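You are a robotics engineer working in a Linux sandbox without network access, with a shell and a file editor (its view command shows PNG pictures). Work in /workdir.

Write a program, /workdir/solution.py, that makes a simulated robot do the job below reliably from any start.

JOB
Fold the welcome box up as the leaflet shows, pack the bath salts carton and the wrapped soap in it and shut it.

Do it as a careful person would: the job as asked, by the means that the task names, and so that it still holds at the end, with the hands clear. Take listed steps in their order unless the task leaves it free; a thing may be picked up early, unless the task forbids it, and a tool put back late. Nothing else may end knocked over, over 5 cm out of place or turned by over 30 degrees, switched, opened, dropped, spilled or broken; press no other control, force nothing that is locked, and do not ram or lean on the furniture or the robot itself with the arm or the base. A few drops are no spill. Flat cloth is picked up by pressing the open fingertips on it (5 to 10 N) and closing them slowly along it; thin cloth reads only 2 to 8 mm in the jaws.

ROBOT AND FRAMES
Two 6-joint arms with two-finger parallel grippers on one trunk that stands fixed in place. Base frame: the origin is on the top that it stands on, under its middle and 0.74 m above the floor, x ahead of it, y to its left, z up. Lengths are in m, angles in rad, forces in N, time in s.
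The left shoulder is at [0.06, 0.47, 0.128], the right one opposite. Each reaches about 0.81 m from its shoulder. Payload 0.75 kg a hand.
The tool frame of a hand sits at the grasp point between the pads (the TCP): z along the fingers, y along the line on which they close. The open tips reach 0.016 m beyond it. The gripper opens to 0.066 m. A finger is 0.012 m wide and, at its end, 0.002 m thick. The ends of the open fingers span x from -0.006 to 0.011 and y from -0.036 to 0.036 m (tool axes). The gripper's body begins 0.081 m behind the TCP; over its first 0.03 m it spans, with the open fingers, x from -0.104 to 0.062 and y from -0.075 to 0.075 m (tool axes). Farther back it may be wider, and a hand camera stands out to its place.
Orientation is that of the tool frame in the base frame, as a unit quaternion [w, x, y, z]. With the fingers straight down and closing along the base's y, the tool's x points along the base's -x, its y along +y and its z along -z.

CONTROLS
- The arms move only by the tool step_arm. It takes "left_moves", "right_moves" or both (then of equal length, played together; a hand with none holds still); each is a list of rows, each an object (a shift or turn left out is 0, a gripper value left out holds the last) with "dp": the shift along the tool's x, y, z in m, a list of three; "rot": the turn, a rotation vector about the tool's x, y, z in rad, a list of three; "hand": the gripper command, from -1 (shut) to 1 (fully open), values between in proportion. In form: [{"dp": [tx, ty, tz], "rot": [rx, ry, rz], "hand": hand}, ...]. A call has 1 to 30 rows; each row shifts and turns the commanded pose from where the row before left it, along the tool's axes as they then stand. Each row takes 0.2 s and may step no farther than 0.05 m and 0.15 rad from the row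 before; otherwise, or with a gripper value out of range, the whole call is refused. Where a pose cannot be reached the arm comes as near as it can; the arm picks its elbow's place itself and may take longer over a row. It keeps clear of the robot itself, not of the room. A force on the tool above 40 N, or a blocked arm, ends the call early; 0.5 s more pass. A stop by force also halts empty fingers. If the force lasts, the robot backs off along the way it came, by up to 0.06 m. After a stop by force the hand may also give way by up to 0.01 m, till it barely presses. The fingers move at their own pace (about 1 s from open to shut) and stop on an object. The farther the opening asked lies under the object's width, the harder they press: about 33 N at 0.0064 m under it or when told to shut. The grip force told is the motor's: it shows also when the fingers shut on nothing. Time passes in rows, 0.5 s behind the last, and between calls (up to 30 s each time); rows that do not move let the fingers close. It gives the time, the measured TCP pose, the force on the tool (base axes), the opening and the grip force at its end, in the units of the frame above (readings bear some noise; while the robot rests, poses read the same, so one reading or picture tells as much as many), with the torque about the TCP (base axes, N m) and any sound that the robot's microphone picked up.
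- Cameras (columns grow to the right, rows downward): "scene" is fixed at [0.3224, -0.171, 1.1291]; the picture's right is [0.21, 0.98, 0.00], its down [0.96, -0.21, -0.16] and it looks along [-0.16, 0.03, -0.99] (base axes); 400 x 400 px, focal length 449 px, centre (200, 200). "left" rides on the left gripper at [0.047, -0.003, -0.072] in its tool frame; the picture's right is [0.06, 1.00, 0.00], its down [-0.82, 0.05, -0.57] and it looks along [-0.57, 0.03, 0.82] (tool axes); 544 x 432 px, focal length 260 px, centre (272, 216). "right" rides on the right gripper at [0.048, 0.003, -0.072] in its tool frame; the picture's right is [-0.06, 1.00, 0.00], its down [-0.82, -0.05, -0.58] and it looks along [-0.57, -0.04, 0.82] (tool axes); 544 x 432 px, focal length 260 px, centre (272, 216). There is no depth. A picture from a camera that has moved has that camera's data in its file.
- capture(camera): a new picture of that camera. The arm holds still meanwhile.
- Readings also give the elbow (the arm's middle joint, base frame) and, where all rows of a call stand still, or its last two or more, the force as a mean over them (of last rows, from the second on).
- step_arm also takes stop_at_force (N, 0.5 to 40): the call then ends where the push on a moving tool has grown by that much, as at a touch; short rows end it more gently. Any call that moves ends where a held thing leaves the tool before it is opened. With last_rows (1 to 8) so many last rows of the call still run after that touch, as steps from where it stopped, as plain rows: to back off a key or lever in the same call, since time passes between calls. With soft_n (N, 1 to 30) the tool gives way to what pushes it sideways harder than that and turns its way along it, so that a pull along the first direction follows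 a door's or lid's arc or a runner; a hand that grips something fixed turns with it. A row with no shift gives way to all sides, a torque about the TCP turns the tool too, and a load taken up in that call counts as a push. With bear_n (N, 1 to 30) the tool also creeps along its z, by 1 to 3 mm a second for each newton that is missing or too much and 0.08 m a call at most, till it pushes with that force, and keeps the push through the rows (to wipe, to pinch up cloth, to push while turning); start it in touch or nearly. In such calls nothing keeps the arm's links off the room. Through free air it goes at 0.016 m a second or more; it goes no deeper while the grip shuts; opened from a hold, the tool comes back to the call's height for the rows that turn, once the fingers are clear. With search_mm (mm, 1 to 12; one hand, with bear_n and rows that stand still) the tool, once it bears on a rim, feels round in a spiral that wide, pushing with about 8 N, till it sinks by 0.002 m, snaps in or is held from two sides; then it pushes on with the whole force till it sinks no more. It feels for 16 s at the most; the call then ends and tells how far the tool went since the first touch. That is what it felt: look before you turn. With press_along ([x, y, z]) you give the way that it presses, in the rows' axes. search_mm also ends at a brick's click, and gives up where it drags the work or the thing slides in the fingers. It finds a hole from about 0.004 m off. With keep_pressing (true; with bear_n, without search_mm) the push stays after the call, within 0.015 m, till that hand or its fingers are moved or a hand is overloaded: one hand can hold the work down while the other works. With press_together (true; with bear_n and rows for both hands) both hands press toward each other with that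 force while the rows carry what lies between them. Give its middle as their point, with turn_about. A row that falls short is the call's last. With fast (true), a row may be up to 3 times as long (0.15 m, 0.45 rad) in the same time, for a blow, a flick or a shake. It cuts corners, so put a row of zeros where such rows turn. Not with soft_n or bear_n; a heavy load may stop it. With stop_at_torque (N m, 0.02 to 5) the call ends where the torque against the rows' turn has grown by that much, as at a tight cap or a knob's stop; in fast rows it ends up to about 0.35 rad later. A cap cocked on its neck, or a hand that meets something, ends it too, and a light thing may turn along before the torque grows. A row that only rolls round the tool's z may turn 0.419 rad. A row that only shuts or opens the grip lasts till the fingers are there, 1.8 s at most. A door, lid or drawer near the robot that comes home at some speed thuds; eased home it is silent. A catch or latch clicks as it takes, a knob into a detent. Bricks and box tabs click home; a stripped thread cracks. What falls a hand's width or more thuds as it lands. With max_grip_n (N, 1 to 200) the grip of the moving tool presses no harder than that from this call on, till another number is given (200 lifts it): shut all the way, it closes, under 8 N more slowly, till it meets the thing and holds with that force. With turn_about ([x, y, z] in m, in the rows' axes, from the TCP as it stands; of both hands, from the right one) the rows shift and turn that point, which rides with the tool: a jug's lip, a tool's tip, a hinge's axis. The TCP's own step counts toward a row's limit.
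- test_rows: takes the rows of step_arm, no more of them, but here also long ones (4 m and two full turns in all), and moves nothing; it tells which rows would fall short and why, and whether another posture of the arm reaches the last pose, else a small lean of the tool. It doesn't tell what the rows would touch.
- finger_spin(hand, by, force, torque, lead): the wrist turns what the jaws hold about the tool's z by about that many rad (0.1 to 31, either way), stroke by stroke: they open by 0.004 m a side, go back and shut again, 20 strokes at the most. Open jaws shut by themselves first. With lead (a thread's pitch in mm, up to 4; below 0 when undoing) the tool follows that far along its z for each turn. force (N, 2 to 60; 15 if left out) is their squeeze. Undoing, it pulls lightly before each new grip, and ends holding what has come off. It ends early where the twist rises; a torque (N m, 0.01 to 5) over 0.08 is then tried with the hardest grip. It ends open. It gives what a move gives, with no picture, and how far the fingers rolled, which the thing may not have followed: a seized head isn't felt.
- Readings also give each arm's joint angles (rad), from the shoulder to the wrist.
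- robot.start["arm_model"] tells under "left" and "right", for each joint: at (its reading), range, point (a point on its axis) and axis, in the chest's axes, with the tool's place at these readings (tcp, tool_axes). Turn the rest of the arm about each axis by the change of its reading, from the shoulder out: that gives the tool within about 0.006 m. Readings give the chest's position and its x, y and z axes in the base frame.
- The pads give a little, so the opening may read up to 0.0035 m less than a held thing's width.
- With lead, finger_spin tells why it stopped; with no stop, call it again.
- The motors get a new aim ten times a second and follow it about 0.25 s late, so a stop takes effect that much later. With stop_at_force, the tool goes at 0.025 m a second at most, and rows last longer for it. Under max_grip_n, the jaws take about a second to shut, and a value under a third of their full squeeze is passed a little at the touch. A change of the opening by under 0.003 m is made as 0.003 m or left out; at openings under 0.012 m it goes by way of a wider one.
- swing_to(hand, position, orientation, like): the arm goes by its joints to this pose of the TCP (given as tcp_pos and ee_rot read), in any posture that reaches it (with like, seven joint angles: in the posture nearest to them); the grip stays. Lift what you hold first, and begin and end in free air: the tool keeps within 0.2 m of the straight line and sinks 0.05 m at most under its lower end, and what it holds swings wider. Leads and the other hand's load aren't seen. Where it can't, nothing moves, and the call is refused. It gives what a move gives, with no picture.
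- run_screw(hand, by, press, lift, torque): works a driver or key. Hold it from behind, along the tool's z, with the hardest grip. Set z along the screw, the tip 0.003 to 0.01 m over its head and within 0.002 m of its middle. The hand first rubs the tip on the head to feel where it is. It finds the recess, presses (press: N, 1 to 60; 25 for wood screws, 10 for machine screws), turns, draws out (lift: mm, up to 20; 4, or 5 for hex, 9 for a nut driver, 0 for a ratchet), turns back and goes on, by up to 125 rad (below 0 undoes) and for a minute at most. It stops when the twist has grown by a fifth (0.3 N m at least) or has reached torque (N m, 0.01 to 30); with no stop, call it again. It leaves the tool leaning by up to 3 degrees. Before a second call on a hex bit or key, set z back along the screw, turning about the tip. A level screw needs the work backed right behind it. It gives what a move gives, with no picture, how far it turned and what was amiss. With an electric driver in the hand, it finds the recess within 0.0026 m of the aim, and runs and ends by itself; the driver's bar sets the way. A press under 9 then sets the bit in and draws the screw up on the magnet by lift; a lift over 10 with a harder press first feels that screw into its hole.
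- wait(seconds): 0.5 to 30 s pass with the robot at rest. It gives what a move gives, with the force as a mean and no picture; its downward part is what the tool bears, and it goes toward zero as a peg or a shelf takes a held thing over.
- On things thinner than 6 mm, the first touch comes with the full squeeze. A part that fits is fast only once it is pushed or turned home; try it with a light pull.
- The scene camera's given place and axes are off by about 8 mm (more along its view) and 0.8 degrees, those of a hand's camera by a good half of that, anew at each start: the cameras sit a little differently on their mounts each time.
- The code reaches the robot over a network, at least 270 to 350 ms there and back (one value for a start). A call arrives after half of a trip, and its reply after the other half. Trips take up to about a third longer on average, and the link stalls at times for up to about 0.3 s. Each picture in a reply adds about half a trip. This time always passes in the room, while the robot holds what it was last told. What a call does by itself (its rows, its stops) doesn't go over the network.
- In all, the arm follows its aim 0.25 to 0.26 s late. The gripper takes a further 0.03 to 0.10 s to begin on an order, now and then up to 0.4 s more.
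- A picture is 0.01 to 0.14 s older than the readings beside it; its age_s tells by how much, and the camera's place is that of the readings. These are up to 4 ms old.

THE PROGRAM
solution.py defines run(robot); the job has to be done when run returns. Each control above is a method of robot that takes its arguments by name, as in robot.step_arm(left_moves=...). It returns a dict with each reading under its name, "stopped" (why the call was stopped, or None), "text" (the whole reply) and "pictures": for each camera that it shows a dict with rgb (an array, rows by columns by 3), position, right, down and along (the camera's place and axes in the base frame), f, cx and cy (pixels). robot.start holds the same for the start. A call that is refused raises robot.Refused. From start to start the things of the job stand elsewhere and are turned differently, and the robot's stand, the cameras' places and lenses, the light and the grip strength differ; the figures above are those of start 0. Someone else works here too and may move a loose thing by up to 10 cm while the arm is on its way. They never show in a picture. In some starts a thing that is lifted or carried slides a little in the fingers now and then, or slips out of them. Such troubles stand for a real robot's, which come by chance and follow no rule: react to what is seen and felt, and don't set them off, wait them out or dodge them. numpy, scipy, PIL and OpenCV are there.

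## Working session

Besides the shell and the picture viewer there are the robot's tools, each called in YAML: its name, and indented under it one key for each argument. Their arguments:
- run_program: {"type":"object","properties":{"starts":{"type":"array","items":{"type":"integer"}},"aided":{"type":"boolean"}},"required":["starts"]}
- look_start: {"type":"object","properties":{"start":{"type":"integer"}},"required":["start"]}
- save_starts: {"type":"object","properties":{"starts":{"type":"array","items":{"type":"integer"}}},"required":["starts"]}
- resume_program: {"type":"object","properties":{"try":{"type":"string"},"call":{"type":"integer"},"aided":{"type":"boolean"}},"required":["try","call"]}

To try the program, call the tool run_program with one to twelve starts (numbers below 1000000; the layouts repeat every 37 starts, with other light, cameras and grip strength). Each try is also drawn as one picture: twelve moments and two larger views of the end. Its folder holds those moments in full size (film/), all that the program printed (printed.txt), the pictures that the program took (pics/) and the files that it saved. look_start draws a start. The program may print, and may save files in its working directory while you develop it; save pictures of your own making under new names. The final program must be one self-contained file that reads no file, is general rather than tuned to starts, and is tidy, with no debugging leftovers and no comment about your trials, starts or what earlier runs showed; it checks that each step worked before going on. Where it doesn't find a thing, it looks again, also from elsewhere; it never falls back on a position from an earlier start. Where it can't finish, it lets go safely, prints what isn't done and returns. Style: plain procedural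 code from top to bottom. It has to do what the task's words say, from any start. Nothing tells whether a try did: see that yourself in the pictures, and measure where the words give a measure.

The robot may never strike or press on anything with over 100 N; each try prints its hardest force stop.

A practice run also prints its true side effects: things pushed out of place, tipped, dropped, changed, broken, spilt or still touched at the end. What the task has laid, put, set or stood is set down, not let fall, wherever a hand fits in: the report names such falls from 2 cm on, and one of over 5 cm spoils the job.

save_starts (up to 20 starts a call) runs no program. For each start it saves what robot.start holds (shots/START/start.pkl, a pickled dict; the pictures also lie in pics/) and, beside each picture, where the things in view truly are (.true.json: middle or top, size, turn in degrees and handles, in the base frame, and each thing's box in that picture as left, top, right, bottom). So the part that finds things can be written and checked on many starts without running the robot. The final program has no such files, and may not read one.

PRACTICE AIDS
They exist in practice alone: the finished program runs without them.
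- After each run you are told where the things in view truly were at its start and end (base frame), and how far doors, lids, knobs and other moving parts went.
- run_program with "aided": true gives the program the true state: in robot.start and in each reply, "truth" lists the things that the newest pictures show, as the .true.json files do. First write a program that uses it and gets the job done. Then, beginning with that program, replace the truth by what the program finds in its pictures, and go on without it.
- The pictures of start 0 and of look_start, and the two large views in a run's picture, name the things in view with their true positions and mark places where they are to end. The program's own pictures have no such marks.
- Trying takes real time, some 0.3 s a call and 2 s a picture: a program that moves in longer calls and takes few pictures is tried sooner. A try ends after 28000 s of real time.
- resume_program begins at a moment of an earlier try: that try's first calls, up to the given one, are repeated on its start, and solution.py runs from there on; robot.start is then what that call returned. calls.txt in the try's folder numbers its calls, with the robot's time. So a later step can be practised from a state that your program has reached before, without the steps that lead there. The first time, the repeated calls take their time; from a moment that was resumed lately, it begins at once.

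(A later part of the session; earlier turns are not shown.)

```bash
cd /workdir && cat src/kin.py src/model.py src/motion.py
```

```text
from collections import Counter

import numpy as np
import cv2
from scipy.spatial.distance import cdist
from scipy.spatial.transform import Rotation

HANDS = ("left", "right")
EX, EY, EZ = np.eye(3)
SHOULDER = {"left": np.array([0.06, 0.47, 0.128]), "right": np.array([0.06, -0.47, 0.128])}
JOINT_SIGNS = {"left": np.array([-1, 1, 1, -1, 1, -1]), "right": np.ones(6)}
UPPER_ARM, FOREARM, WRIST_TO_TCP = np.array([0.05955, 0, 0.3]), 0.3, 0.1998
JOINT_RANGE = np.array([[-3.05, 3.05], [-1.81, 1.22], [0.035, 3.1], [-3.05, 3.05], [-1.83, 2.19], [-3.05, 3.05]])
FULL_GAP = 0.066
TIP = np.array([0.0025, 0, 0.016])


def rot(v):
    return cv2.Rodrigues(np.asarray(v, float))[0]


def rotvec(R):
    return Rotation.from_matrix(R).as_rotvec()


def unit(v):
    v = np.asarray(v, float)
    return v / np.linalg.norm(v)


def frame(R=np.eye(3), p=(0, 0, 0)):
    T = np.eye(4)
    T[:3, :3], T[:3, 3] = R, p
    return T


def inv(T):
    return frame(T[:3, :3].T, -T[:3, :3].T @ T[:3, 3])


def apply(T, points):
    return np.asarray(points, float) @ T[:3, :3].T + T[:3, 3]


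def turn_about(point, axis, angle):
    R = rot(np.asarray(axis, float) * angle)
    return frame(R, point - R @ point)


def read_pose(reply, hand):
    """The tool's pose from the shoulder, as the motors tell it."""
    w, x, y, z = reply[hand + "_ee_rot"]
    return frame(Rotation.from_quat([x, y, z, w]).as_matrix(), reply[hand + "_tcp_pos"] - SHOULDER[hand])


def read_joints(reply, hand):
    return np.delete(reply[hand + "_joint angles"], 2) * JOINT_SIGNS[hand]


def rz(a):
    c, s = np.cos(a), np.sin(a)
    return np.array([[c, -s, 0], [s, c, 0], [0, 0, 1.0]])


def ry(a):
    c, s = np.cos(a), np.sin(a)
    return np.array([[c, 0, s], [0, 1.0, 0], [-s, 0, c]])


def chain(q):
    """The tool's pose from the shoulder."""
    R = rz(q[0]) @ ry(q[1])
    p = R @ UPPER_ARM
    R = R @ ry(q[2])
    p = p + R[:, 2] * FOREARM
    R = R @ rz(q[3]) @ ry(q[4]) @ rz(q[5])
    return frame(R, p + R[:, 2] * WRIST_TO_TCP)


def wrap(a):
    return (a + np.pi) % (2 * np.pi) - np.pi


def unchain(T, near=None):
    """Joint angles for a tool pose from the shoulder, in the wrist posture closest to `near`."""
    w = T[:3, 3] - T[:3, 2] * WRIST_TO_TCP
    upper, bend = np.linalg.norm(UPPER_ARM), np.arctan2(UPPER_ARM[0], UPPER_ARM[2])
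    waist = np.arctan2(w[1], w[0])
    elbow = np.arccos(np.clip((w @ w - upper ** 2 - FOREARM ** 2) / (2 * upper * FOREARM), -1, 1))
    shoulder = np.arctan2(np.hypot(w[0], w[1]), w[2]) - np.arctan2(FOREARM * np.sin(elbow), upper + FOREARM * np.cos(elbow))
    M = (rz(waist) @ ry(shoulder + elbow)).T @ T[:3, :3]
    roll, pitch = np.arctan2(M[1, 2], M[0, 2]), np.arccos(np.clip(M[2, 2], -1, 1))
    if near is not None and abs(wrap(roll - near[3])) > np.pi / 2:
        roll, pitch = wrap(roll + np.pi), -pitch
    N = (rz(roll) @ ry(pitch)).T @ M
    return np.array([waist, shoulder - bend, elbow + bend, roll, pitch, np.arctan2(N[1, 0], N[0, 0])])


bases = {hand: frame(p=SHOULDER[hand]) for hand in HANDS}


def forward(hand, q):
    return bases[hand] @ chain(q)


def inverse(hand, T, near=None):
    return unchain(inv(bases[hand]) @ T, near)


def arm_statics(hand, q):
    """The joints' axes and places, and the torque of the arm's own weight about each."""
    waist = rz(q[0])
    upper = waist @ ry(q[1])
    fore = upper @ ry(q[2])
    rolled = fore @ rz(q[3])
    tool_z = (rolled @ ry(q[4]))[:, 2]
    elbow = upper @ UPPER_ARM
    wrist = elbow + fore[:, 2] * FOREARM
    axes = np.array([EZ, waist[:, 1], waist[:, 1], fore[:, 2], rolled[:, 1], tool_z])
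    places = np.array([0 * elbow, 0 * elbow, elbow, wrist, wrist, wrist])
    links = ((2, 0.8, 0.75 * elbow), (3, 1.1, elbow + 0.15 * fore[:, 2]), (5, 1.0, wrist + 0.09 * tool_z))
    torque = np.zeros(6)
    for joints, mass, centre in links:
        torque[:joints] += -9.81 * mass * np.cross(axes[:joints], centre - places[:joints])[:, 2]
    return axes, apply(bases[hand], places), torque


# ---------------------------------------------------------------- the box
# Box frame: origin under the middle of the floor, x along its length, y toward the lid, z up.

CARD = 0.0016
SALTS, SOAP = "bath salts carton", "wrapped soap"
ITEMS = {SALTS: np.array([0.085, 0.05, 0.017]), SOAP: np.array([0.075, 0.048, 0.018])}


def make_panels():
    """Each panel: name, parent, a point and the axis of its crease, its outline on the flat blank."""
    def mirrored(half):
        return half + [(-x, y) for x, y in half[::-1]]
    notch = [(10.5 * np.sin(a), -112.8 + 10.5 * np.cos(a)) for a in np.radians([12, 38, 64, 90])]
    corner = [(52 + 22 * np.cos(a), 252 + 22 * np.sin(a)) for a in np.radians([0, 22, 45, 68, 90])]
    ear = [(83.3, 58.2), (131.5, 58.2), (135.4, 62.2), (135.4, 95.7), (110.3, 109.9), (83.3, 111.5)]
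    wing = [(77.5, 115.4), (85, 116.8), (95, 121.4), (105, 130.3), (115, 143.5), (126.7, 162), (126.7, 201.3),
            (77.5, 218.2)]
    table = [("floor", None, (0, 0), EX, mirrored([(85.7, -56), (85.7, 56)])),
             ("front", "floor", (0, -56), -EX, mirrored(notch + [(83.3, -112.8), (83.3, -56)])),
             ("back", "floor", (0, 56), EX, mirrored([(83.3, 56), (83.3, 112.8)])),
             ("lid", "back", (0, 112.8), EX, mirrored([(77.5, 112.8), (77.5, 222.6)])),
             ("tuck", "lid", (0, 222.6), EX, mirrored([(74, 222.6)] + corner))]
    for s, side in ((1, "+"), (-1, "-")):
        for name, parent, x, outline in (
                ("front ear", "front", 83.3, [(x, -y) for x, y in ear[::-1]]),
                ("back ear", "back", 83.3, ear),
                ("wing", "lid", 77.5, wing),
                ("outer", "floor", 85.7, [(85.7, -56.8), (142.8, -56.8), (142.8, 56.8), (85.7, 56.8)]),
                ("rim", "outer" + side, 142.8, [(142.8, -54), (147.6, -54), (147.6, 54), (142.8, 54)]),
                ("inner", "rim" + side, 147.6, [(147.6, -53.5), (203.3, -51), (203.3, 51), (147.6, 53.5)])):
            table.append((name + side, parent, (s * x, 0), -s * EY, [(s * x, y) for x, y in outline[::s]]))
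    return {name: {"parent": parent, "pivot": np.array([x / 1000, y / 1000, CARD / 2]), "axis": axis,
                   "outline": np.array(outline) / 1000} for name, parent, (x, y), axis, outline in table}


def inside(outline, points):
    a, b = outline, np.roll(outline, -1, 0)
    x, y = points[:, :1], points[:, 1:2]
    crossed = (a[:, 1] > y) != (b[:, 1] > y)
    at = a[:, 0] + (y - a[:, 1]) * (b[:, 0] - a[:, 0]) / (b[:, 1] - a[:, 1] + 1e-12)
    return (crossed & (x < at)).sum(1) % 2 == 1


def make_edges():
    """Points along the panels' outlines and the floor's slots: panel, place, direction, cut or creased."""
    loops = [(k, panel["outline"]) for k, panel in enumerate(PANELS.values())]
    slot = np.array([(-1.8, -12), (-1.8, 12), (1.8, 12), (1.8, -12)])
    slots = [(0, (slot + (x, y)) / 1000) for x in (-81.3, 81.3) for y in (-29.7, 29.7)]
    rows = []
    for k, outline in loops + slots:
        for a, b in zip(outline, np.roll(outline, -1, 0)):
            count = max(1, round(np.linalg.norm(b - a) / 0.004))
            rows += [(k, *(a + (b - a) * (i + 0.5) / count), CARD / 2, *unit(b - a), 0) for i in range(count)]
    rows = np.array(rows)
    panel, place, along = rows[:, 0].astype(int), rows[:, 1:4], rows[:, 4:]
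    beyond = place + 0.0004 * np.cross(along, EZ)
    creased = np.any([inside(outline, beyond) & (panel != k) for k, outline in loops], 0)
    return {"panel": panel, "place": place, "along": along, "creased": creased}


def make_surface(name):
    grid = np.mgrid[-0.21:0.21:0.014, -0.119:0.28:0.014].reshape(2, -1).T
    grid = grid[inside(PANELS[name]["outline"], grid)]
    return np.r_[np.c_[grid, np.full(len(grid), CARD / 2)], EDGES["place"][EDGES["panel"] == NAMES.index(name)][::2]]


PANELS = make_panels()
NAMES = list(PANELS)
EDGES = make_edges()
SURFACE = {name: make_surface(name) for name in NAMES}


def panel_frames(angles):
    """Where each panel is carried from its place on the flat blank, for fold angles in degrees."""
    frames = {"floor": np.eye(4)}
    for name in NAMES[1:]:
        panel = PANELS[name]
        frames[name] = frames[panel["parent"]] @ turn_about(panel["pivot"], panel["axis"], np.radians(angles.get(name, 0)))
    return frames


# ---------------------------------------------------------------- what is known

class Trouble(Exception):
    """A step did not go as planned."""


link = {}
arms = {hand: {"offset": np.zeros(6), "lead": np.zeros(6), "push": np.zeros(3), "gap": FULL_GAP, "at work": False}
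        for hand in HANDS}
mounts = dict.fromkeys(HANDS + ("scene",), np.eye(4))
world = {"angles": dict.fromkeys(NAMES[1:], 0.0), "tabs": dict.fromkeys(HANDS, 0), "table": (-1.0, 1.0), "items": {}}


def other(hand):
    return HANDS[hand == "left"]


def sin(degrees):
    return np.sin(np.radians(degrees))


def cos(degrees):
    return np.cos(np.radians(degrees))


def shifted(T, x=0.0, y=0.0, z=0.0):
    return frame(p=(x, y, z)) @ T


def drawn_back(T, distance):
    return T @ frame(p=(0, 0, -distance))


def tool_pose(place, z, x, point=TIP):
    """The tool pose with these axes that has `point` of the tool at `place`."""
    z = unit(z)
    x = unit(np.asarray(x, float) - z * (z @ x))
    R = np.c_[x, np.cross(z, x), z]
    return frame(R, np.asarray(place, float) - R @ point)


# ---------------------------------------------------------------- moving the arms

STIFFNESS = np.array([55, 210, 190, 50, 70, 9.0])
SAG = np.radians([0, 0.12, 0.1, 0.3, 0.2, 0])
FRICTION = np.radians([0.12, 0.13, 0.13, 0.2, 0.2, 0.16])


def act(control, **arguments):
    reply = link["reply"] = getattr(link["robot"], control)(**arguments)
    if "locking" in world:
        world["tabs"][world["locking"]] += reply["text"].count("click")
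    return reply


def motor_joints(hand):
    return unchain(read_pose(link["reply"], hand), read_joints(link["reply"], hand))


def true_pose(hand):
    return forward(hand, motor_joints(hand) + arms[hand]["offset"])


def aim(hand):
    return forward(hand, arms[hand]["aim"])


def felt_force(hand):
    return np.array(link["reply"][hand + "_contact_force"])


def felt_gap(hand):
    return link["reply"][hand + "_finger_gap"]


def command_for(hand, q):
    """The joint angles to ask for, so that the soft joints come to rest at q."""
    arm = arms[hand]
    arm["lead"] = np.clip(arm["lead"] + (q - arm["aim"]) / 0.002, -1, 1)
    arm["aim"] = q
    axes, places, weight = arm_statics(hand, q)
    torque = np.cross(axes, apply(forward(hand, q), TIP) - places) @ arm["push"]
    return q - arm["offset"] - SAG * weight + (FRICTION + 0.0013 * abs(weight)) * arm["lead"] + torque / STIFFNESS


def swing(hand, q):
    """Go straight through joint space: by the robot's own swing, or row by row where it declines."""
    arm = arms[hand]
    arm["push"] = np.zeros(3)
    stops = np.linspace(arm["aim"], q, int(abs(q - arm["aim"]).max() / 1.3) + 2)
    for start, end in zip(stops, stops[1:]):
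        asked = command_for(hand, end)
        T = chain(asked)
        x, y, z, w = Rotation.from_matrix(T[:3, :3]).as_quat()
        try:
            act("swing_to", hand=hand, position=(SHOULDER[hand] + T[:3, 3]).tolist(), orientation=[w, x, y, z],
                like=np.insert(asked * JOINT_SIGNS[hand], 2, 0).tolist())
            arm["sent"] = T
        except link["robot"].Refused:
            arm["aim"] = start
            count = int((abs(end - start) * [16, 16, 16, 11, 11, 11]).sum()) + 2
            move(hand, [forward(hand, p) for p in np.linspace(start, end, count)[1:]], 0.04)
        if link["reply"]["stopped"]:
            take_up_pose(hand)
            raise Trouble(link["reply"]["stopped"])


def take_up_pose(hand):
    """Go on from where the arm really is."""
    arm = arms[hand]
    arm["sent"] = read_pose(link["reply"], hand)
    arm["aim"] = motor_joints(hand) + arm["offset"]
    arm["push"] = np.zeros(3)


def line(A, B, step):
    turn = rotvec(A[:3, :3].T @ B[:3, :3])
    count = int(max(np.linalg.norm(B[:3, 3] - A[:3, 3]) / step, np.linalg.norm(turn) / 0.1)) + 1
    return [frame(A[:3, :3] @ rot(turn * k / count), A[:3, 3] + (B[:3, 3] - A[:3, 3]) * k / count)
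            for k in range(1, count + 1)]


def row_to(hand, T):
    arm = arms[hand]
    D = inv(arm["sent"]) @ chain(command_for(hand, inverse(hand, T, arm["aim"])))
    shift, turn = D[:3, 3].round(4), rotvec(D[:3, :3]).round(3)
    arm["sent"] = arm["sent"] @ frame(rot(turn), shift)
    return {"dp": shift.tolist(), "rot": turn.tolist()}


def grip_value(gap):
    return float(np.clip(2 * gap / FULL_GAP - 1, -1, 1))


def move(hand, poses, step=0.015, gap=None, push=None):
    """Lead the tool through poses, while the opening and the tip's push change evenly to new values."""
    arm = arms[hand]
    path = [aim(hand)]
    for T in poses:
        path += line(path[-1], T, step)
    pushes = np.linspace(arm["push"], arm["push"] if push is None else push, len(path))
    gaps = np.linspace(arm["gap"], arm["gap"] if gap is None else gap, len(path))
    for first in range(1, len(path), 30):
        rows = []
        for T, arm["push"], arm["gap"] in zip(path[first:first + 30], pushes[first:], gaps[first:]):
            rows.append(row_to(hand, T))
            if gap is not None:
                rows[-1]["hand"] = grip_value(arm["gap"])
        try:
            reply = act("step_arm", **{hand + "_moves": rows})
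            short = [words for words in ("out of reach", "would meet") if words in reply["text"]]
            reason = reply["stopped"] or " ".join(short)
        except link["robot"].Refused as refusal:
            reason = str(refusal)
        if reason:
            take_up_pose(hand)
            raise Trouble(reason)


def set_gap(hand, gap):
    if gap != arms[hand]["gap"]:
        arms[hand]["gap"] = gap
        for _ in range(3):
            if not act("step_arm", **{hand + "_moves": [{"hand": grip_value(gap)}]})["stopped"]:
                return
            take_up_pose(hand)


def bear(hand, force, free=None):
    """Push down with this force beyond what the hand felt when free."""
    if free is None:
        free = felt_force(hand)[2]
        move(hand, [aim(hand)], push=-force * EZ)
    for _ in range(4):
        missing = force - (felt_force(hand)[2] - free)
        if missing > 1.5:
            move(hand, [aim(hand)], push=arms[hand]["push"] - 0.7 * missing * EZ)


def press_on(hand, T, force):
    """Feel down to a surface near the pose T and bear on it."""
    move(hand, [shifted(T, z=0.009)])
    move(hand, [shifted(T, z=0.004)], 0.002)
    free = felt_force(hand)[2]
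    for _ in range(12):
        if felt_force(hand)[2] - free < 2.5:
            move(hand, [shifted(aim(hand), z=-0.001)])
    bear(hand, force, free)


# ---------------------------------------------------------------- keeping clear

BODY = np.array([[(-112, -22, -136), (-60, 22, -95)], [(-62, -15, -135), (-20, 15, -105)],
                 [(20, -12, -92), (62, 12, -64)], [(-22, -75, -111), (22, 75, -81)],
                 [(-30, -35, -225), (30, 35, -111)]]) / 1000
FINGER = np.array([[(-7, 0, 4), (11, 6, 16)], [(-10, 0, -10), (13, 12, 4)], [(-15, 0, -28), (17, 20, -10)],
                   [(-21, 0, -50), (22, 31, -28)], [(-25, 0, -81), (25, 37, -50)]]) / 1000
CORNERS = np.array([(i, j, k) for i in (0, 1) for j in (0, 1) for k in (0, 1)])
POST = np.array([(-0.26 * max(z - 0.07, 0), 0, z, np.interp(z, (0.025, 0.1, 0.7), (0.053, 0.03, 0.05)))
                 for z in np.arange(0, 0.7, 0.025)])
FEET = np.array([(SHOULDER[hand][0] - back, SHOULDER[hand][1], z, radius)
                 for hand in HANDS for back, z, radius in ((0, 0.01, 0.105), (0.11, 0.03, 0.06), (0.16, 0.03, 0.06))])
FIXTURES = np.r_[POST, FEET]


def hand_blocks(gap):
    finger = FINGER + [0, gap / 2, 0]
    return np.concatenate([BODY, finger, finger * [1, -1, 1]])


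def block_corners(blocks):
    return (blocks[:, :1] + CORNERS * (blocks[:, 1:] - blocks[:, :1])).reshape(-1, 3)


def balls(points, radius=0.0):
    return np.c_[points, np.full(len(points), radius)]


def link_balls(hand, q):
    places = arm_statics(hand, q)[1]
    return balls(np.r_[np.linspace(places[0], places[2], 7), np.linspace(places[2], places[3], 10)], 0.04)


def arm_balls(hand, q, gap):
    return np.r_[link_balls(hand, q), balls(apply(forward(hand, q), block_corners(hand_blocks(gap))), 0.005)]


def box_points(box, angles):
    frames = panel_frames(angles)
    return np.concatenate([apply(box @ frames[name], SURFACE[name]) for name in NAMES])


def item_block(name):
    return np.array([[-ITEMS[name] / 2, ITEMS[name] / 2]])


def item_balls(but=None):
    return np.concatenate([np.zeros((0, 4))] + [balls(apply(pose, block_corners(item_block(name)) * [length, 1, 1]))
                                                for name, pose in world["items"].items() if name != but for length in (1, 0.33)])


def scenery():
    return np.r_[FIXTURES, world["clutter"]]


def surroundings(hand, but=None):
    partner = arms[other(hand)]
    return np.r_[scenery(), item_balls(but), arm_balls(other(hand), partner["aim"], partner["gap"])]


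def block_distance(T, blocks, things):
    local = apply(inv(T), things[:, :3])
    close = np.linalg.norm(local - [0, 0, -0.1], axis=1) - things[:, 3] < 0.19
    beyond = abs(local[close, None] - blocks.mean(1)) - abs(blocks[:, 1] - blocks[:, 0]) / 2
    distance = np.linalg.norm(np.maximum(beyond, 0), axis=2) + np.minimum(beyond.max(2), 0)
    return (distance - things[close, 3:]).min(initial=0.06)


def ball_distance(a, b):
    return (cdist(a[:, :3], b[:, :3]) - a[:, 3:] - b[:, 3]).min(initial=1.0)


def clearance(hand, q, gap, things, card, handling=False):
    """The least room round the arm; while it handles something, its fingers may touch the card and the table's top."""
    T, blocks, links = forward(hand, q), hand_blocks(gap), link_balls(hand, q)
    parts = np.r_[links, balls(apply(T, block_corners(blocks)))]
    parts[len(links) + 8 * len(BODY):, 2] += 0.02 * handling
    off_table = np.max([parts[:, 2], world["table"][0] - parts[:, 0], parts[:, 0] - world["table"][1]], 0) - parts[:, 3]
    return min(off_table.min(), block_distance(T, blocks, np.r_[things, links[:7]]),
               block_distance(T, BODY if handling else blocks, balls(card)), ball_distance(links[3:], np.r_[things, balls(card[::4])]))


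def joint_paths(hand, poses):
    """The joints' way along poses in either wrist posture, each with its room to the limits."""
    first = inverse(hand, poses[0])
    for start in (first, inverse(hand, poses[0], first + np.pi * np.eye(6)[3])):
        Q = [start]
        for T in poses[1:]:
            Q.append(inverse(hand, T, Q[-1]))
        Q = np.unwrap(Q, axis=0)
        wrists = [np.linalg.norm((drawn_back(T, WRIST_TO_TCP)[:3, 3] - SHOULDER[hand])[:2]) for T in poses]
        yield Q, min((Q - JOINT_RANGE[:, 0]).min(), (JOINT_RANGE[:, 1] - Q).min(), Q[:, 2].min() - 0.45,
                     abs(Q[:, 4]).min() - 0.2, 4 * (min(wrists) - 0.14))


def best_way(hand, options, cards, gap, things):
    """Of (cost, poses, label) options, the one that the arm follows most freely: its score, joint angles and label."""
    ranked = [(min(room / 0.2, 1), cost + 0.02 * abs(Q[0] - arms[hand]["aim"]).max(), Q, label)
              for cost, poses, label in options for Q, room in joint_paths(hand, poses) if room > 0]
    best = (-np.inf, None, None)
    for ease, cost, Q, label in sorted(ranked, key=lambda way: way[1] - way[0]):
        for k, q in enumerate(Q):
            if ease - cost <= best[0] or ease < 0:
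                break
            ease = min(ease, clearance(hand, q, gap, things, cards[min(k, len(cards) - 1)], True) / 0.015)
        if ease - cost > best[0] and ease >= 0:
            best = (ease - cost, Q, label)
    return best


def travel(hand, q, gap=FULL_GAP):
    """Bring the arm to joint angles q by the lowest way that keeps clear of everything."""
    set_gap(hand, gap)
    start, things = arms[hand]["aim"], surroundings(hand)
    card = box_points(world["box"], world["angles"])
    rooms = {}

    def room(a, b):
        key = (a.tobytes(), b.tobytes())
        if key not in rooms:
            count = int((abs(b - a) * [20, 20, 20, 8, 8, 5]).max()) + 2
            rooms[key] = min(clearance(hand, p, gap, things, card) for p in np.linspace(a, b, count))
        return rooms[key]

    def raised(p, by):
        return p - by * np.array([0, 0.7, 0.3, 0, 0, 0])

    enough = min(0.035, room(start, start) - 0.003, room(q, q) - 0.003)
    ways = [[start, q]] + [[start, raised(start, by), raised(q, by), q] for by in (0.2, 0.4, 0.6, 0.85)]
    ways += [[start, raised(start, by), raised(REST[hand], by), raised(q, by), q] for by in (0, 0.3, 0.6)]
    best = (-np.inf, None)
    for way in ways:
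        best = max(best, (min(room(a, b) for a, b in zip(way, way[1:])), way), key=lambda pair: pair[0])
        if best[0] >= enough:
            break
    if best[0] < min(0.0, enough):
        raise Trouble("no free way for the %s arm" % hand)
    for p in best[1][1:]:
        if abs(p - arms[hand]["aim"]).max() > 1e-6:
            swing(hand, p)


REST = {hand: inverse(hand, tool_pose([0.22, side * 0.26, 0.33], [0, -side * sin(22), -cos(22)], side * EY))
        for hand, side in (("left", 1), ("right", -1))}


def rest(hand):
    travel(hand, REST[hand])
```

```bash
cd /workdir && cat src/vision.py src/track.py src/setup.py
```

```text
# ---------------------------------------------------------------- pictures

MIDDLE = (0.15, 0.0)
wood_tones = {}


def camera_pose(picture):
    U, _, V = np.linalg.svd(np.c_[picture["right"], picture["down"], picture["along"]])
    return frame(U @ V, picture["position"])


def nudge(values):
    return frame(rot(values[:3]), values[3:])


def project(view, points):
    local = (points - view["T"][:3, 3]) @ view["T"][:3, :3]
    return np.clip(view["centre"] + view["f"] * local[..., :2] / np.maximum(local[..., 2:], 1e-4), -9000, 9000)


def sample(image, pixels):
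    rows = pixels.reshape(-1, pixels.shape[-2], 2).astype(np.float32)
    return cv2.remap(image, rows, None, cv2.INTER_LINEAR).reshape(pixels.shape[:-1] + image.shape[2:])


def blur(image, sigma):
    return cv2.GaussianBlur(image.astype(np.float32), (0, 0), sigma)


def slopes(image):
    return cv2.Sobel(image, cv2.CV_32F, 1, 0) / 8, cv2.Sobel(image, cv2.CV_32F, 0, 1) / 8


def clear_of_robot(view):
    """1 where the picture shows nothing of the robot itself, else 0."""
    hidden = np.zeros(view["rgb"].shape[:2], np.uint8)
    round_parts = [POST * [1, 1, 1, 0.9]]
    for hand in HANDS:
        blocks = hand_blocks(felt_gap(hand))[len(BODY) * (hand == view["camera"]):]
        for corners in apply(true_pose(hand), block_corners(blocks)).reshape(-1, 8, 3):
            if hand == view["camera"] or apply(inv(view["T"]), corners)[:, 2].min() > 0.01:
                cv2.fillConvexPoly(hidden, cv2.convexHull(project(view, corners).astype(np.int32)), 1)
        if hand != view["camera"]:
            round_parts.append(link_balls(hand, arms[hand]["aim"]))
    for ball in np.concatenate(round_parts):
        depth = apply(inv(view["T"]), ball[:3])[2]
        if depth > 0.08:
            cv2.circle(hidden, project(view, ball[:3]).astype(int).tolist(), int(view["f"] * ball[3] / depth), 1, -1)
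    return 1 - cv2.dilate(hidden, np.ones((5, 5))).astype(np.float32)


def lens_pose(view):
    camera = view["camera"]
    if camera in HANDS:
        return forward(camera, view["joints"] + arms[camera]["offset"]) @ arms[camera]["lens"] @ mounts[camera]
    return view["given"] @ mounts[camera]


def make_view(camera, picture):
    view = {"camera": camera, "rgb": picture["rgb"], "f": picture["f"], "given": camera_pose(picture),
            "centre": np.array([picture["cx"], picture["cy"]]) - 0.5}
    if camera in HANDS:
        view["joints"] = unchain(shifted(view["given"], *-SHOULDER[camera]) @ inv(arms[camera]["lens"]), arms[camera]["aim"])
    view["T"] = lens_pose(view)
    view["clear"] = clear_of_robot(view)
    return view


def take_view(camera):
    return make_view(camera, link["robot"].capture(camera=camera)["pictures"][camera])


def take_views():
    return [take_view(camera) for camera in mounts]


def plane(centre, half, cell):
    """A square grid of points at table height."""
    steps = np.arange(-half, half, cell)
    return np.dstack(np.meshgrid(centre[0] + steps, centre[1] + steps, 0.0, indexing="ij"))


CELL = 0.005
TABLE = plane(MIDDLE, 0.75, CELL)


def colours(view):
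    """Which pixels show what, judged by their tint and brightness against the wooden top."""
    if "colours" not in view:
        r, g, b = np.log(blur(view["rgb"], 0.7) + 2).transpose(2, 0, 1)
        tone = np.dstack([r - g, g - b, g])
        if view["camera"] not in wood_tones:
            pixels = project(view, plane(MIDDLE, 0.45, 0.008))
            seen = sample(tone, pixels)[sample(view["clear"], pixels) > 0.99]
            wood_tones[view["camera"]] = np.median(seen[seen[:, 0] > np.percentile(seen[:, 0], 95) - 0.12], 0)
        red, yellow, light = (tone - wood_tones[view["camera"]]).transpose(2, 0, 1)
        masks = {"wood": (red - 0.45 * yellow > -0.05) & (abs(yellow) < 0.25),
                 "card": (abs(red + 0.21) < 0.1) & (abs(yellow + 0.22) < 0.16) & (light > 0.45),
                 "paper": (red < -0.12) & (yellow < 0) & (light > 0.5),
                 SALTS: (red - 0.45 * yellow > -0.06) & (yellow < -0.42) & (light > -1.2),
                 SOAP: (yellow - 2 * red > 0.7) & (red < -0.2) & (light > -1.5)}
        view["colours"] = {name: mask * view["clear"] for name, mask in masks.items()}
    return view["colours"]


def share(views, colour, points):
    """How much of the views that see each point show this colour there."""
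    pixels = [project(view, points) for view in views]
    seen = sum(sample(view["clear"], at) for view, at in zip(views, pixels))
    return sum(sample(colours(view)[colour], at) for view, at in zip(views, pixels)) / np.maximum(seen, 1)


def on_table(x, y, yaw):
    return frame(rz(yaw), (x, y, 0))


def yaw_of(T):
    return np.arctan2(T[1, 0], T[0, 0])


def flat_pose(T):
    return np.array([*T[:2, 3], yaw_of(T)])


def placed(poses, points):
    """The points as they lie at each of the poses (x, y, yaw)."""
    c, s = np.cos(poses[:, 2:]), np.sin(poses[:, 2:])
    x, y, z = points.T
    return np.dstack([poses[:, :1] + c * x - s * y, poses[:, 1:2] + s * x + c * y, z + 0 * c])


def search(score, centre, half, step, rounds):
    """The best of a grid of values round a centre, and of ever finer grids round that."""
    best, half, step = np.array([centre, half, step], float)
    for _ in range(rounds):
        axes = [c + s * np.arange(-round(h / s), round(h / s) + 1) for c, h, s in zip(best, half, step)]
        grid = np.stack(np.meshgrid(*axes), -1).reshape(-1, len(best))
        scores = np.concatenate([score(part) for part in np.array_split(grid, len(grid) // 1000 + 1)])
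        best, half, step = grid[scores.argmax()], np.minimum(half, step), step / 2
    return best, scores.max()


# ---------------------------------------------------------------- finding things on the table

def on_blank(points):
    return np.any([inside(panel["outline"], points) for panel in PANELS.values()], 0)


OUTWARD = np.cross(EDGES["along"], EZ)
FREE_EDGE = ~EDGES["creased"] & ~np.any([inside(panel["outline"], EDGES["place"] + 0.003 * OUTWARD) & (EDGES["panel"] != k)
                                         for k, panel in enumerate(PANELS.values())], 0)


def find_blank(views, centre, half):
    """Where the flat blank's shape best covers card and leaves out wood."""
    border = (EDGES["place"] + 0.014 * OUTWARD)[::8]
    border = border[~on_blank(border)]
    within = (EDGES["place"] - 0.014 * OUTWARD)[FREE_EDGE][::7]
    card = blur(share(views, "card", TABLE) - share(views, "wood", TABLE), 1.5)
    weights = np.r_[np.full(len(within), 0.5 / len(within)), np.full(len(border), -0.5 / len(border))]

    def score(poses):
        return sample(card, (placed(poses, np.r_[within, border]) - TABLE[0, 0])[..., 1::-1] / CELL) @ weights

    pose, fit = search(score, centre, half, (0.016, 0.016, 0.1), 4)
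    return on_table(*pose), fit


def leaflet_points(across, up):
    """Points on the face of the standing leaflet, from the middle of its foot."""
    return np.array([(0.1 * v, 0.21 * u, 0.28 * v) for u in across for v in up])


def find_leaflet(views, facing):
    face = leaflet_points(np.linspace(-0.95, 0.95, 11), (0.025, 0.25, 0.5, 0.75, 0.97))
    beside = np.r_[leaflet_points((-1.06, 1.06), np.linspace(0.05, 0.95, 7)), leaflet_points(np.linspace(-1, 1, 9), [1.05])]
    before = leaflet_points(np.linspace(-1, 1, 13), [0]) - 0.012 * EX

    def score(poses):
        return ((share(views, "paper", placed(poses, face)) - share(views, "wood", placed(poses, face))).mean(1)
                - 0.7 * share(views, "paper", placed(poses, beside)).mean(1)
                + 0.5 * share(views, "wood", placed(poses, before)).mean(1))

    pose, _ = search(score, (MIDDLE[0] + 0.33 * np.cos(facing), 0, facing), (0.2, 0.42, 0.35), (0.02, 0.03, 0.117), 4)
    return on_table(*pose)


def find_table_edge(views, facing):
    """The x of the table's free edge."""
    band = np.array([(x, y, 0) for x in (0.002, 0.006, 0.012, 0.02) for y in np.arange(-0.35, 0.36, 0.01)])

    def score(poses):
        return (share(views, "wood", placed(poses, band)) - share(views, "wood", placed(poses, -band))).mean(1)

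    pose, fit = search(score, (MIDDLE[0] - 0.3 * np.cos(facing), 0, facing), (0.25, 0, 0), (0.004, 1, 1), 3)
    if fit < 0.1:
        raise Trouble("the table's edge is not in sight")
    return pose[0]


def find_block(views, colour, size, near, reach, barred=None):
    """The pose of a block of this colour and size within reach of a pose, and how well it fits, up to 1."""
    rim = np.array([(u, v) for u in np.linspace(-1, 1, 5) for v in np.linspace(-1, 1, 4) if 1 in (abs(u), abs(v))])
    rings = np.array([(*spot, z) for offset in (-0.007, -0.002, 0.002, 0.007) for z in (-size[2] / 2, size[2] / 2)
                      for spot in rim * (size[:2] / 2 + offset)])
    maps = [np.dstack([colours(view)[colour] - np.maximum(colours(view)["wood"], colours(view)["card"]), view["clear"]])
            for view in views]

    def score(poses):
        points = apply(near, placed(poses, rings))
        sums = sum(sample(image, project(view, points)) for view, image in zip(views, maps))
        shown = (sums[..., 0] / np.maximum(sums[..., 1], 1)).reshape(len(poses), 4, 2, -1)
        inner, outer = shown[:, :2].mean((1, 2, 3)), shown[:, 2:].min(2).mean((1, 2))
        allowed = barred is None or np.linalg.norm(points.mean(1) - barred, axis=1) > 0.05
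        return np.minimum(inner, (inner - outer) / 2) * allowed

    pose, fit = search(score, (0, 0, 0), (reach, reach, 1.4), (0.014, 0.014, 0.47), 5)
    return near @ on_table(*pose), fit


# ---------------------------------------------------------------- calibrating on the flat blank

def twist(T):
    return np.r_[rotvec(T[:3, :3]), T[:3, 3]]


def normals_in(view, points, along):
    pixels = project(view, points)
    run = project(view, points + 1e-4 * along) - pixels
    return pixels, run[..., ::-1] * [-1, 1] / (np.linalg.norm(run, axis=-1, keepdims=True) + 1e-12)


def fit_outline(view, box):
    """The camera's pose over the flat blank, from its outline, and a weight that tells how sure it is."""
    rgb = blur(view["rgb"], 0.8)
    grey = rgb[..., 1:].mean(2)
    bright, slope = np.percentile(grey, 97), np.dstack(slopes(grey))
    robot = (rgb[..., 0] < 0.5 * bright) & (rgb[..., 0] < 1.3 * rgb[..., 2] + 4)
    robot = cv2.dilate(cv2.morphologyEx(robot.astype(np.uint8), cv2.MORPH_OPEN, np.ones((7, 7))), np.ones((9, 9)))
    usable = np.pad(1 - robot[3:-3, 3:-3], 3).astype(np.float32)
    points, along = EDGES["place"][FREE_EDGE] + EZ * CARD / 2, EDGES["along"][FREE_EDGE]
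    first = inv(box) @ view["T"]
    view = dict(view, T=first)
    stay = np.diag([0.06 ** -2] * 3 + [0.02 ** -2] * 3)
    for reach in (14, 14, 10, 7, 5, 3, 3, 2, 2)[4 * (view["camera"] == "scene"):]:
        pixels, normal = normals_in(view, points, along)
        steps, rows = np.arange(-reach, reach + 0.1, 0.5), np.arange(len(points))
        across = pixels[:, None] + normal[:, None] * steps[:, None]
        drop, free = -(sample(slope, across) * normal[:, None]).sum(2), sample(usable, across)
        peak = (drop * free * np.exp(-0.5 * (steps / reach) ** 2)).argmax(1).clip(1, len(steps) - 2)
        for _ in range(2):
            peak = (peak - 1 + drop[rows[:, None], peak[:, None] + [-1, 0, 1]].argmax(1)).clip(1, len(steps) - 2)
        a, b, c = (drop[rows, peak + k] for k in (-1, 0, 1))
        good = (b > 0.025 * bright) & (free[rows, peak] > 0.99) & (b >= np.maximum(a, c))
        miss = (steps[peak] + 0.25 * (a - c) / np.minimum(a - 2 * b + c, -1e-6))[good]
        local, normal = apply(inv(view["T"]), points[good]), normal[good]
        pull = view["f"] / local[:, 2:] * np.c_[normal, -(normal * local[:, :2]).sum(1) / local[:, 2]]
        J, change = np.c_[np.cross(pull, local), -pull], np.zeros(6)
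        for _ in range(4):
            weighted = J.T / (2 + 2 * ((miss - J @ change) / (0.3 * reach)) ** 2) ** 2
            change = np.linalg.solve(weighted @ J + stay, weighted @ miss + stay @ twist(inv(view["T"]) @ first))
        view["T"] = view["T"] @ nudge(change)
    doubt = np.linalg.inv(weighted @ J + np.eye(6)) + np.diag([0.001 ** 2] * 3 + [0.00025 ** 2] * 3)
    return view["T"], np.linalg.cholesky(np.linalg.inv(doubt)).T * ((abs(miss - J @ change) < 0.7).sum() > 70)


def calibrate(views, fits):
    """Find the joints' offsets, the arms' and cameras' mounts and the blank's place; gives each view's misfit."""
    box = world["box"]
    motors = {hand: arms[hand]["aim"] - arms[hand]["offset"] for hand in HANDS}
    spread = np.ravel([[0.04] * 6] * 2 + [[0.005, 0.005, 0.001, 0.004, 0.004, 0.001]] * 2 + [[0.008] * 3 + [0.005] * 3] * 2
                      + [[0.015] * 3 + [0.012] * 3, [0.05] * 6])

    def misfits(values):
        values = values.reshape(-1, 6)
        for hand, offset, base in zip(HANDS, values, values[2:]):
            arms[hand].update(offset=offset, aim=motors[hand] + offset)
            bases[hand] = frame(p=SHOULDER[hand]) @ nudge(base)
        mounts.update(zip(list(mounts), map(nudge, values[4:])))
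        world["box"] = box @ on_table(*values[7, :3])
        for view in views:
            view["T"] = lens_pose(view)
        return np.array([weight @ twist(inv(world["box"] @ T) @ view["T"]) for view, (T, weight) in zip(views, fits)])

    values, trust = 0 * spread, np.ones((len(views), 1))
    for scale in (300, 100, 30, 10, 5, 5, 5):
        miss = misfits(values)
        J = np.array([((misfits(values + 1e-6 * step) - miss) * trust).ravel() / 1e-6 for step in np.eye(len(values))])
        values = values - np.linalg.solve(J @ J.T + np.diag(spread ** -2), J @ (miss * trust).ravel() + values / spread ** 2)
        sizes = np.linalg.norm(misfits(values), axis=1)
        trust = 1 / np.hypot(1, sizes[:, None] / scale)
    return np.where([weight.any() for _, weight in fits], sizes, np.inf)


def viewpoints(hand, count):
    """Postures, as unlike as can be, from which the hand's camera sees the blank."""
    random, found = np.random.default_rng(1), []
    things, card = surroundings(hand), box_points(world["box"], world["angles"])[::5]
    for _ in range(500):
        target = apply(world["box"], random.uniform((-0.09, -0.03, 0), (0.09, 0.12, 0)))
        z = unit([*random.uniform(-1.2, 1.2, 2), -1])
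        T = tool_pose(target - z * random.uniform(0.13, 0.3), z, random.normal(size=3)) @ frame(ry(0.15))
        found += [Q[0] for Q, room in joint_paths(hand, [T])
                  if room > 0.1 and abs(Q[0, [0, 3]]).max() < 1.7 and clearance(hand, Q[0], FULL_GAP, things, card) > 0.058]
    if len(found) < count:
        raise Trouble("no room to look at the blank")
    chosen = [min(found, key=lambda q: abs(q - REST[hand]).sum())]
    while len(chosen) < count:
        scale = np.array([2, 2, 2, 1, 1.5, 0.6])
        chosen.append(found[cdist(found * scale, chosen * scale).min(1).argmax()])
    return chosen[:1] + sorted(chosen[1:], key=lambda q: q[5])


# ---------------------------------------------------------------- following the box as it is folded

def make_sheet():
    """Which panel lies at each millimetre of the flat blank."""
    sheet = np.full((600, 600), -1, np.int16)
    for k, panel in enumerate(PANELS.values()):
        cv2.fillPoly(sheet, [np.round(panel["outline"] * 1000 + 300).astype(np.int32)], k)
    return sheet


SHEET = make_sheet()
MARKS = {key: values[::2] for key, values in EDGES.items()}


def in_sight(eye, points, frames):
    """Which points no panel hides."""
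    ends = (points - frames[:, None, :3, 3]) @ frames[:, :3, :3]
    rays = (eye - frames[:, None, :3, 3]) @ frames[:, :3, :3] - ends
    part = (CARD / 2 - ends[..., 2]) / (rays[..., 2] + 1e-12)
    x, y = ((1000 * (ends[..., k] + part * rays[..., k]) + 300.5).clip(0, 599).astype(int) for k in (0, 1))
    return ~((SHEET[y, x] == np.arange(len(frames))[:, None]) & (part > 0.001) & (part < 1)).any(0)


def edge_map(view, width):
    """For each pixel: the direction and strength of the edge there, whether it shows wood, and whether it counts."""
    if ("edges", width) not in view:
        gx, gy = slopes(np.log(blur(view["rgb"], 0.8) + 20))
        power = (gx * gx + gy * gy).mean(2)
        field = np.dstack([(gx * gx - gy * gy).mean(2), 2 * (gx * gy).mean(2)]) / (blur(power, 2) + 0.02 ** 2)[..., None]
        sigma = np.hypot(0.7, width * view["f"] / np.linalg.norm(view["T"][:3, 3] - world["box"][:3, 3]))
        field = blur(field * view["clear"][..., None], sigma) * np.hypot(1, sigma) / 2
        field /= np.maximum(np.linalg.norm(field, axis=2, keepdims=True), 1)
        wood = cv2.erode(colours(view)["wood"].astype(np.float32), np.ones((3, 3)))
        view["edges", width] = np.dstack([field, blur(wood, sigma), view["clear"]]).astype(np.float32)
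    return view["edges", width]


def evidence(views, box, angles, width):
    """For each mark on the box's edges: how much the views show of it, and how much they should."""
    frames = box @ np.array(list(panel_frames(angles).values()))
    own = frames[MARKS["panel"], :3]
    points = np.einsum("nij,nj->ni", own[..., :3], MARKS["place"]) + own[..., 3]
    along = np.einsum("nij,nj->ni", own[..., :3], MARKS["along"])
    within = points + 0.006 * np.cross(own[..., 2], along)
    shown, due = 0, 0
    for view in views:
        pixels, ahead, inner = project(view, np.array([points, points + 0.001 * along, within]))
        (a, b, _, clear), (_, _, wood, _) = sample(edge_map(view, width), np.array([pixels, inner])).transpose(0, 2, 1)
        u, v = (ahead - pixels).T
        length = np.hypot(u, v) + 1e-9
        weight = np.minimum(length, 0.8) * clear * in_sight(view["T"][:3, 3], points, frames) * (1 - 0.6 * MARKS["creased"])
        shown = shown + weight * (a * (v * v - u * u) - 2 * b * u * v) / length ** 2 - 0.4 * wood
        due = due + weight
    return shown, due


def agreement(views, width=0.0007):
    shown, due = evidence(views, world["box"], world["angles"], width)
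    return shown.sum() / (due.sum() + 10)


def fit_box(views, doubts):
    """Fit the box's place and its folds to the views; `doubts` tells by how many degrees each fold may be off."""
    box, guess = world["box"], np.array([0, 0, 0] + [world["angles"][name] for name in doubts])
    spread = np.array([0.012, 0.012, 0.09] + list(doubts.values()))
    grain = np.array([0.0015, 0.0015, 0.011] + [1.2 if name in ("back", "lid") else 2.5 for name in doubts])
    moves = [(step, doubt / size) for step, doubt, size in zip(np.diag(grain), spread, grain)]
    moves += [(grain * ([0, way, 1] + [0] * len(doubts)), 4) for way in (1, -1)]
    for parent, child, ratio in (("back", "lid", -1.4), ("lid", "tuck", -2)):
        if parent in doubts:
            moves.append((np.array([0, 0, 0] + [2 * {parent: 1, child: ratio}.get(name, 0) for name in doubts]), 6))

    def state(values):
        return box @ on_table(*values[:3]), dict(world["angles"], **dict(zip(doubts, values[3:])))

    def score(values, width):
        if not (-45 < values.min() and values.max() < 140):
            return -np.inf
        shown, due = evidence(views, *state(values), width)
        return (shown - 0.15 * due).sum() - np.log1p((2 * (values - guess) / spread) ** 2).sum()

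    values = guess
    for width, stride, most in ((0.003, 2, 30), (0.0015, 1, 60), (0.0007, 0.5, 3), (0.0007, 0.2, 2)):
        for step, reach in moves:
            count = min(round(reach / stride), most)
            values = max((values + k * stride * step for k in range(-count, count + 1)), key=lambda v: score(v, width))
    world["box"], world["angles"] = state(values)


def seek_box(views):
    """Find the box, folded as it was, farther from where it was."""
    points = box_points(np.eye(4), world["angles"])[::9]

    def score(poses):
        places = apply(world["box"], placed(poses, points))
        return (share(views, "card", places) - share(views, "wood", places)).mean(1)

    def edge_score(poses):
        return [evidence(views, world["box"] @ on_table(*pose), world["angles"], 0.003)[0].sum() for pose in poses]

    found = [search(score, (0, 0, turn), (0.15, 0.15, 0), (0.015, 0.015, 1), 2)[0] for turn in np.arange(-0.9, 0.91, 0.06)]
    found = [search(edge_score, pose, (0.021, 0.021, 0), (0.007, 0.007, 1), 1) for pose in found]
    world["box"] = world["box"] @ on_table(*max(found, key=lambda pair: pair[1])[0])


# ---------------------------------------------------------------- getting ready

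BOTTLE = np.array([0.02, 0.02, 0.036])


def raise_arms(robot):
    link.update(robot=robot, reply=robot.start)
    for hand in HANDS:
        take_up_pose(hand)
        tool = shifted(read_pose(robot.start, hand), *SHOULDER[hand])
        arms[hand]["lens"] = inv(tool) @ camera_pose(robot.start["pictures"][hand])
    for hand in HANDS:
        move(hand, [shifted(aim(hand), z=max(0.36 - aim(hand)[2, 3], 0))], 0.035)
        swing(hand, REST[hand])


def overview():
    for hand in HANDS:
        rest(hand)
    return take_views()


def map_room():
    """Note how far each place on the table is from the robot's feet, and from the clutter."""
    places = TABLE[..., :2].reshape(-1, 2)
    rooms = [(cdist(places, low[:, :2]) - low[:, 3]).min(1) for things in (FIXTURES, world["clutter"]) for low in [things[things[:, 2] < 0.06]]]
    world["room"] = np.stack(rooms, 1).reshape(*TABLE.shape[:2], 2).astype(np.float32)


def note_clutter(views):
    """Find the leaflet and the shampoo bottle, which are to stay where they are."""
    face = leaflet_points(np.linspace(-1, 1, 21), np.linspace(0, 1, 12))
    back = leaflet_points((-1, 1), np.linspace(0, 1, 12)) * [-1, 1, 1] + [0.2, 0, 0]
    world["clutter"] = balls(apply(find_leaflet(views, world["facing"]), np.r_[face, back]), 0.008)
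    soap, _ = find_block(views, SOAP, ITEMS[SOAP], frame(p=(*MIDDLE, ITEMS[SOAP][2] / 2)), 0.45)
    bottle, fit = find_block(views, SOAP, BOTTLE, frame(p=(*MIDDLE, BOTTLE[2] / 2)), 0.45, soap[:3, 3])
    if fit > 0.25:
        world["clutter"] = np.r_[world["clutter"], balls(apply(bottle, [(0, 0, -0.01), (0, 0, 0.025)]), 0.022)]
    map_room()


def note_items(views):
    for name, size in ITEMS.items():
        pose, fit = find_block(views, name, size, frame(p=(*MIDDLE, size[2] / 2)), 0.45)
        if fit > 0.25:
            world["items"][name] = pose
        else:
            world["items"].pop(name, None)


def get_ready():
    """Find the blank, calibrate both arms on it, and find what else is on the table."""
    views = take_views()
    world["box"], fit = find_blank(views, (*MIDDLE, 0), (0.3, 0.4, np.pi))
    if fit < 0.2:
        raise Trouble("the flat box is not in sight")
    world["facing"] = 0.0 if world["box"][0, 1] > 0 else np.pi
    note_clutter(views)
    for hand in HANDS:
        for q in viewpoints(hand, 8):
            travel(hand, q)
            views.append(take_view(hand))
        rest(hand)
    near = flat_pose(world["box"])
    calibrate(views, [fit_outline(view, find_blank([view], near, (0.08, 0.08, 0.2))[0]) for view in views])
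    if (calibrate(views, [fit_outline(view, world["box"]) for view in views]) > 5).sum() > 3:
        raise Trouble("the views of the flat box do not agree")
    world["edge"] = find_table_edge(views, world["facing"])
    world["table"] = sorted([world["edge"], world["edge"] + 2 * np.cos(world["facing"])])
    note_clutter(views[:3])
    note_items(views[:3])
```

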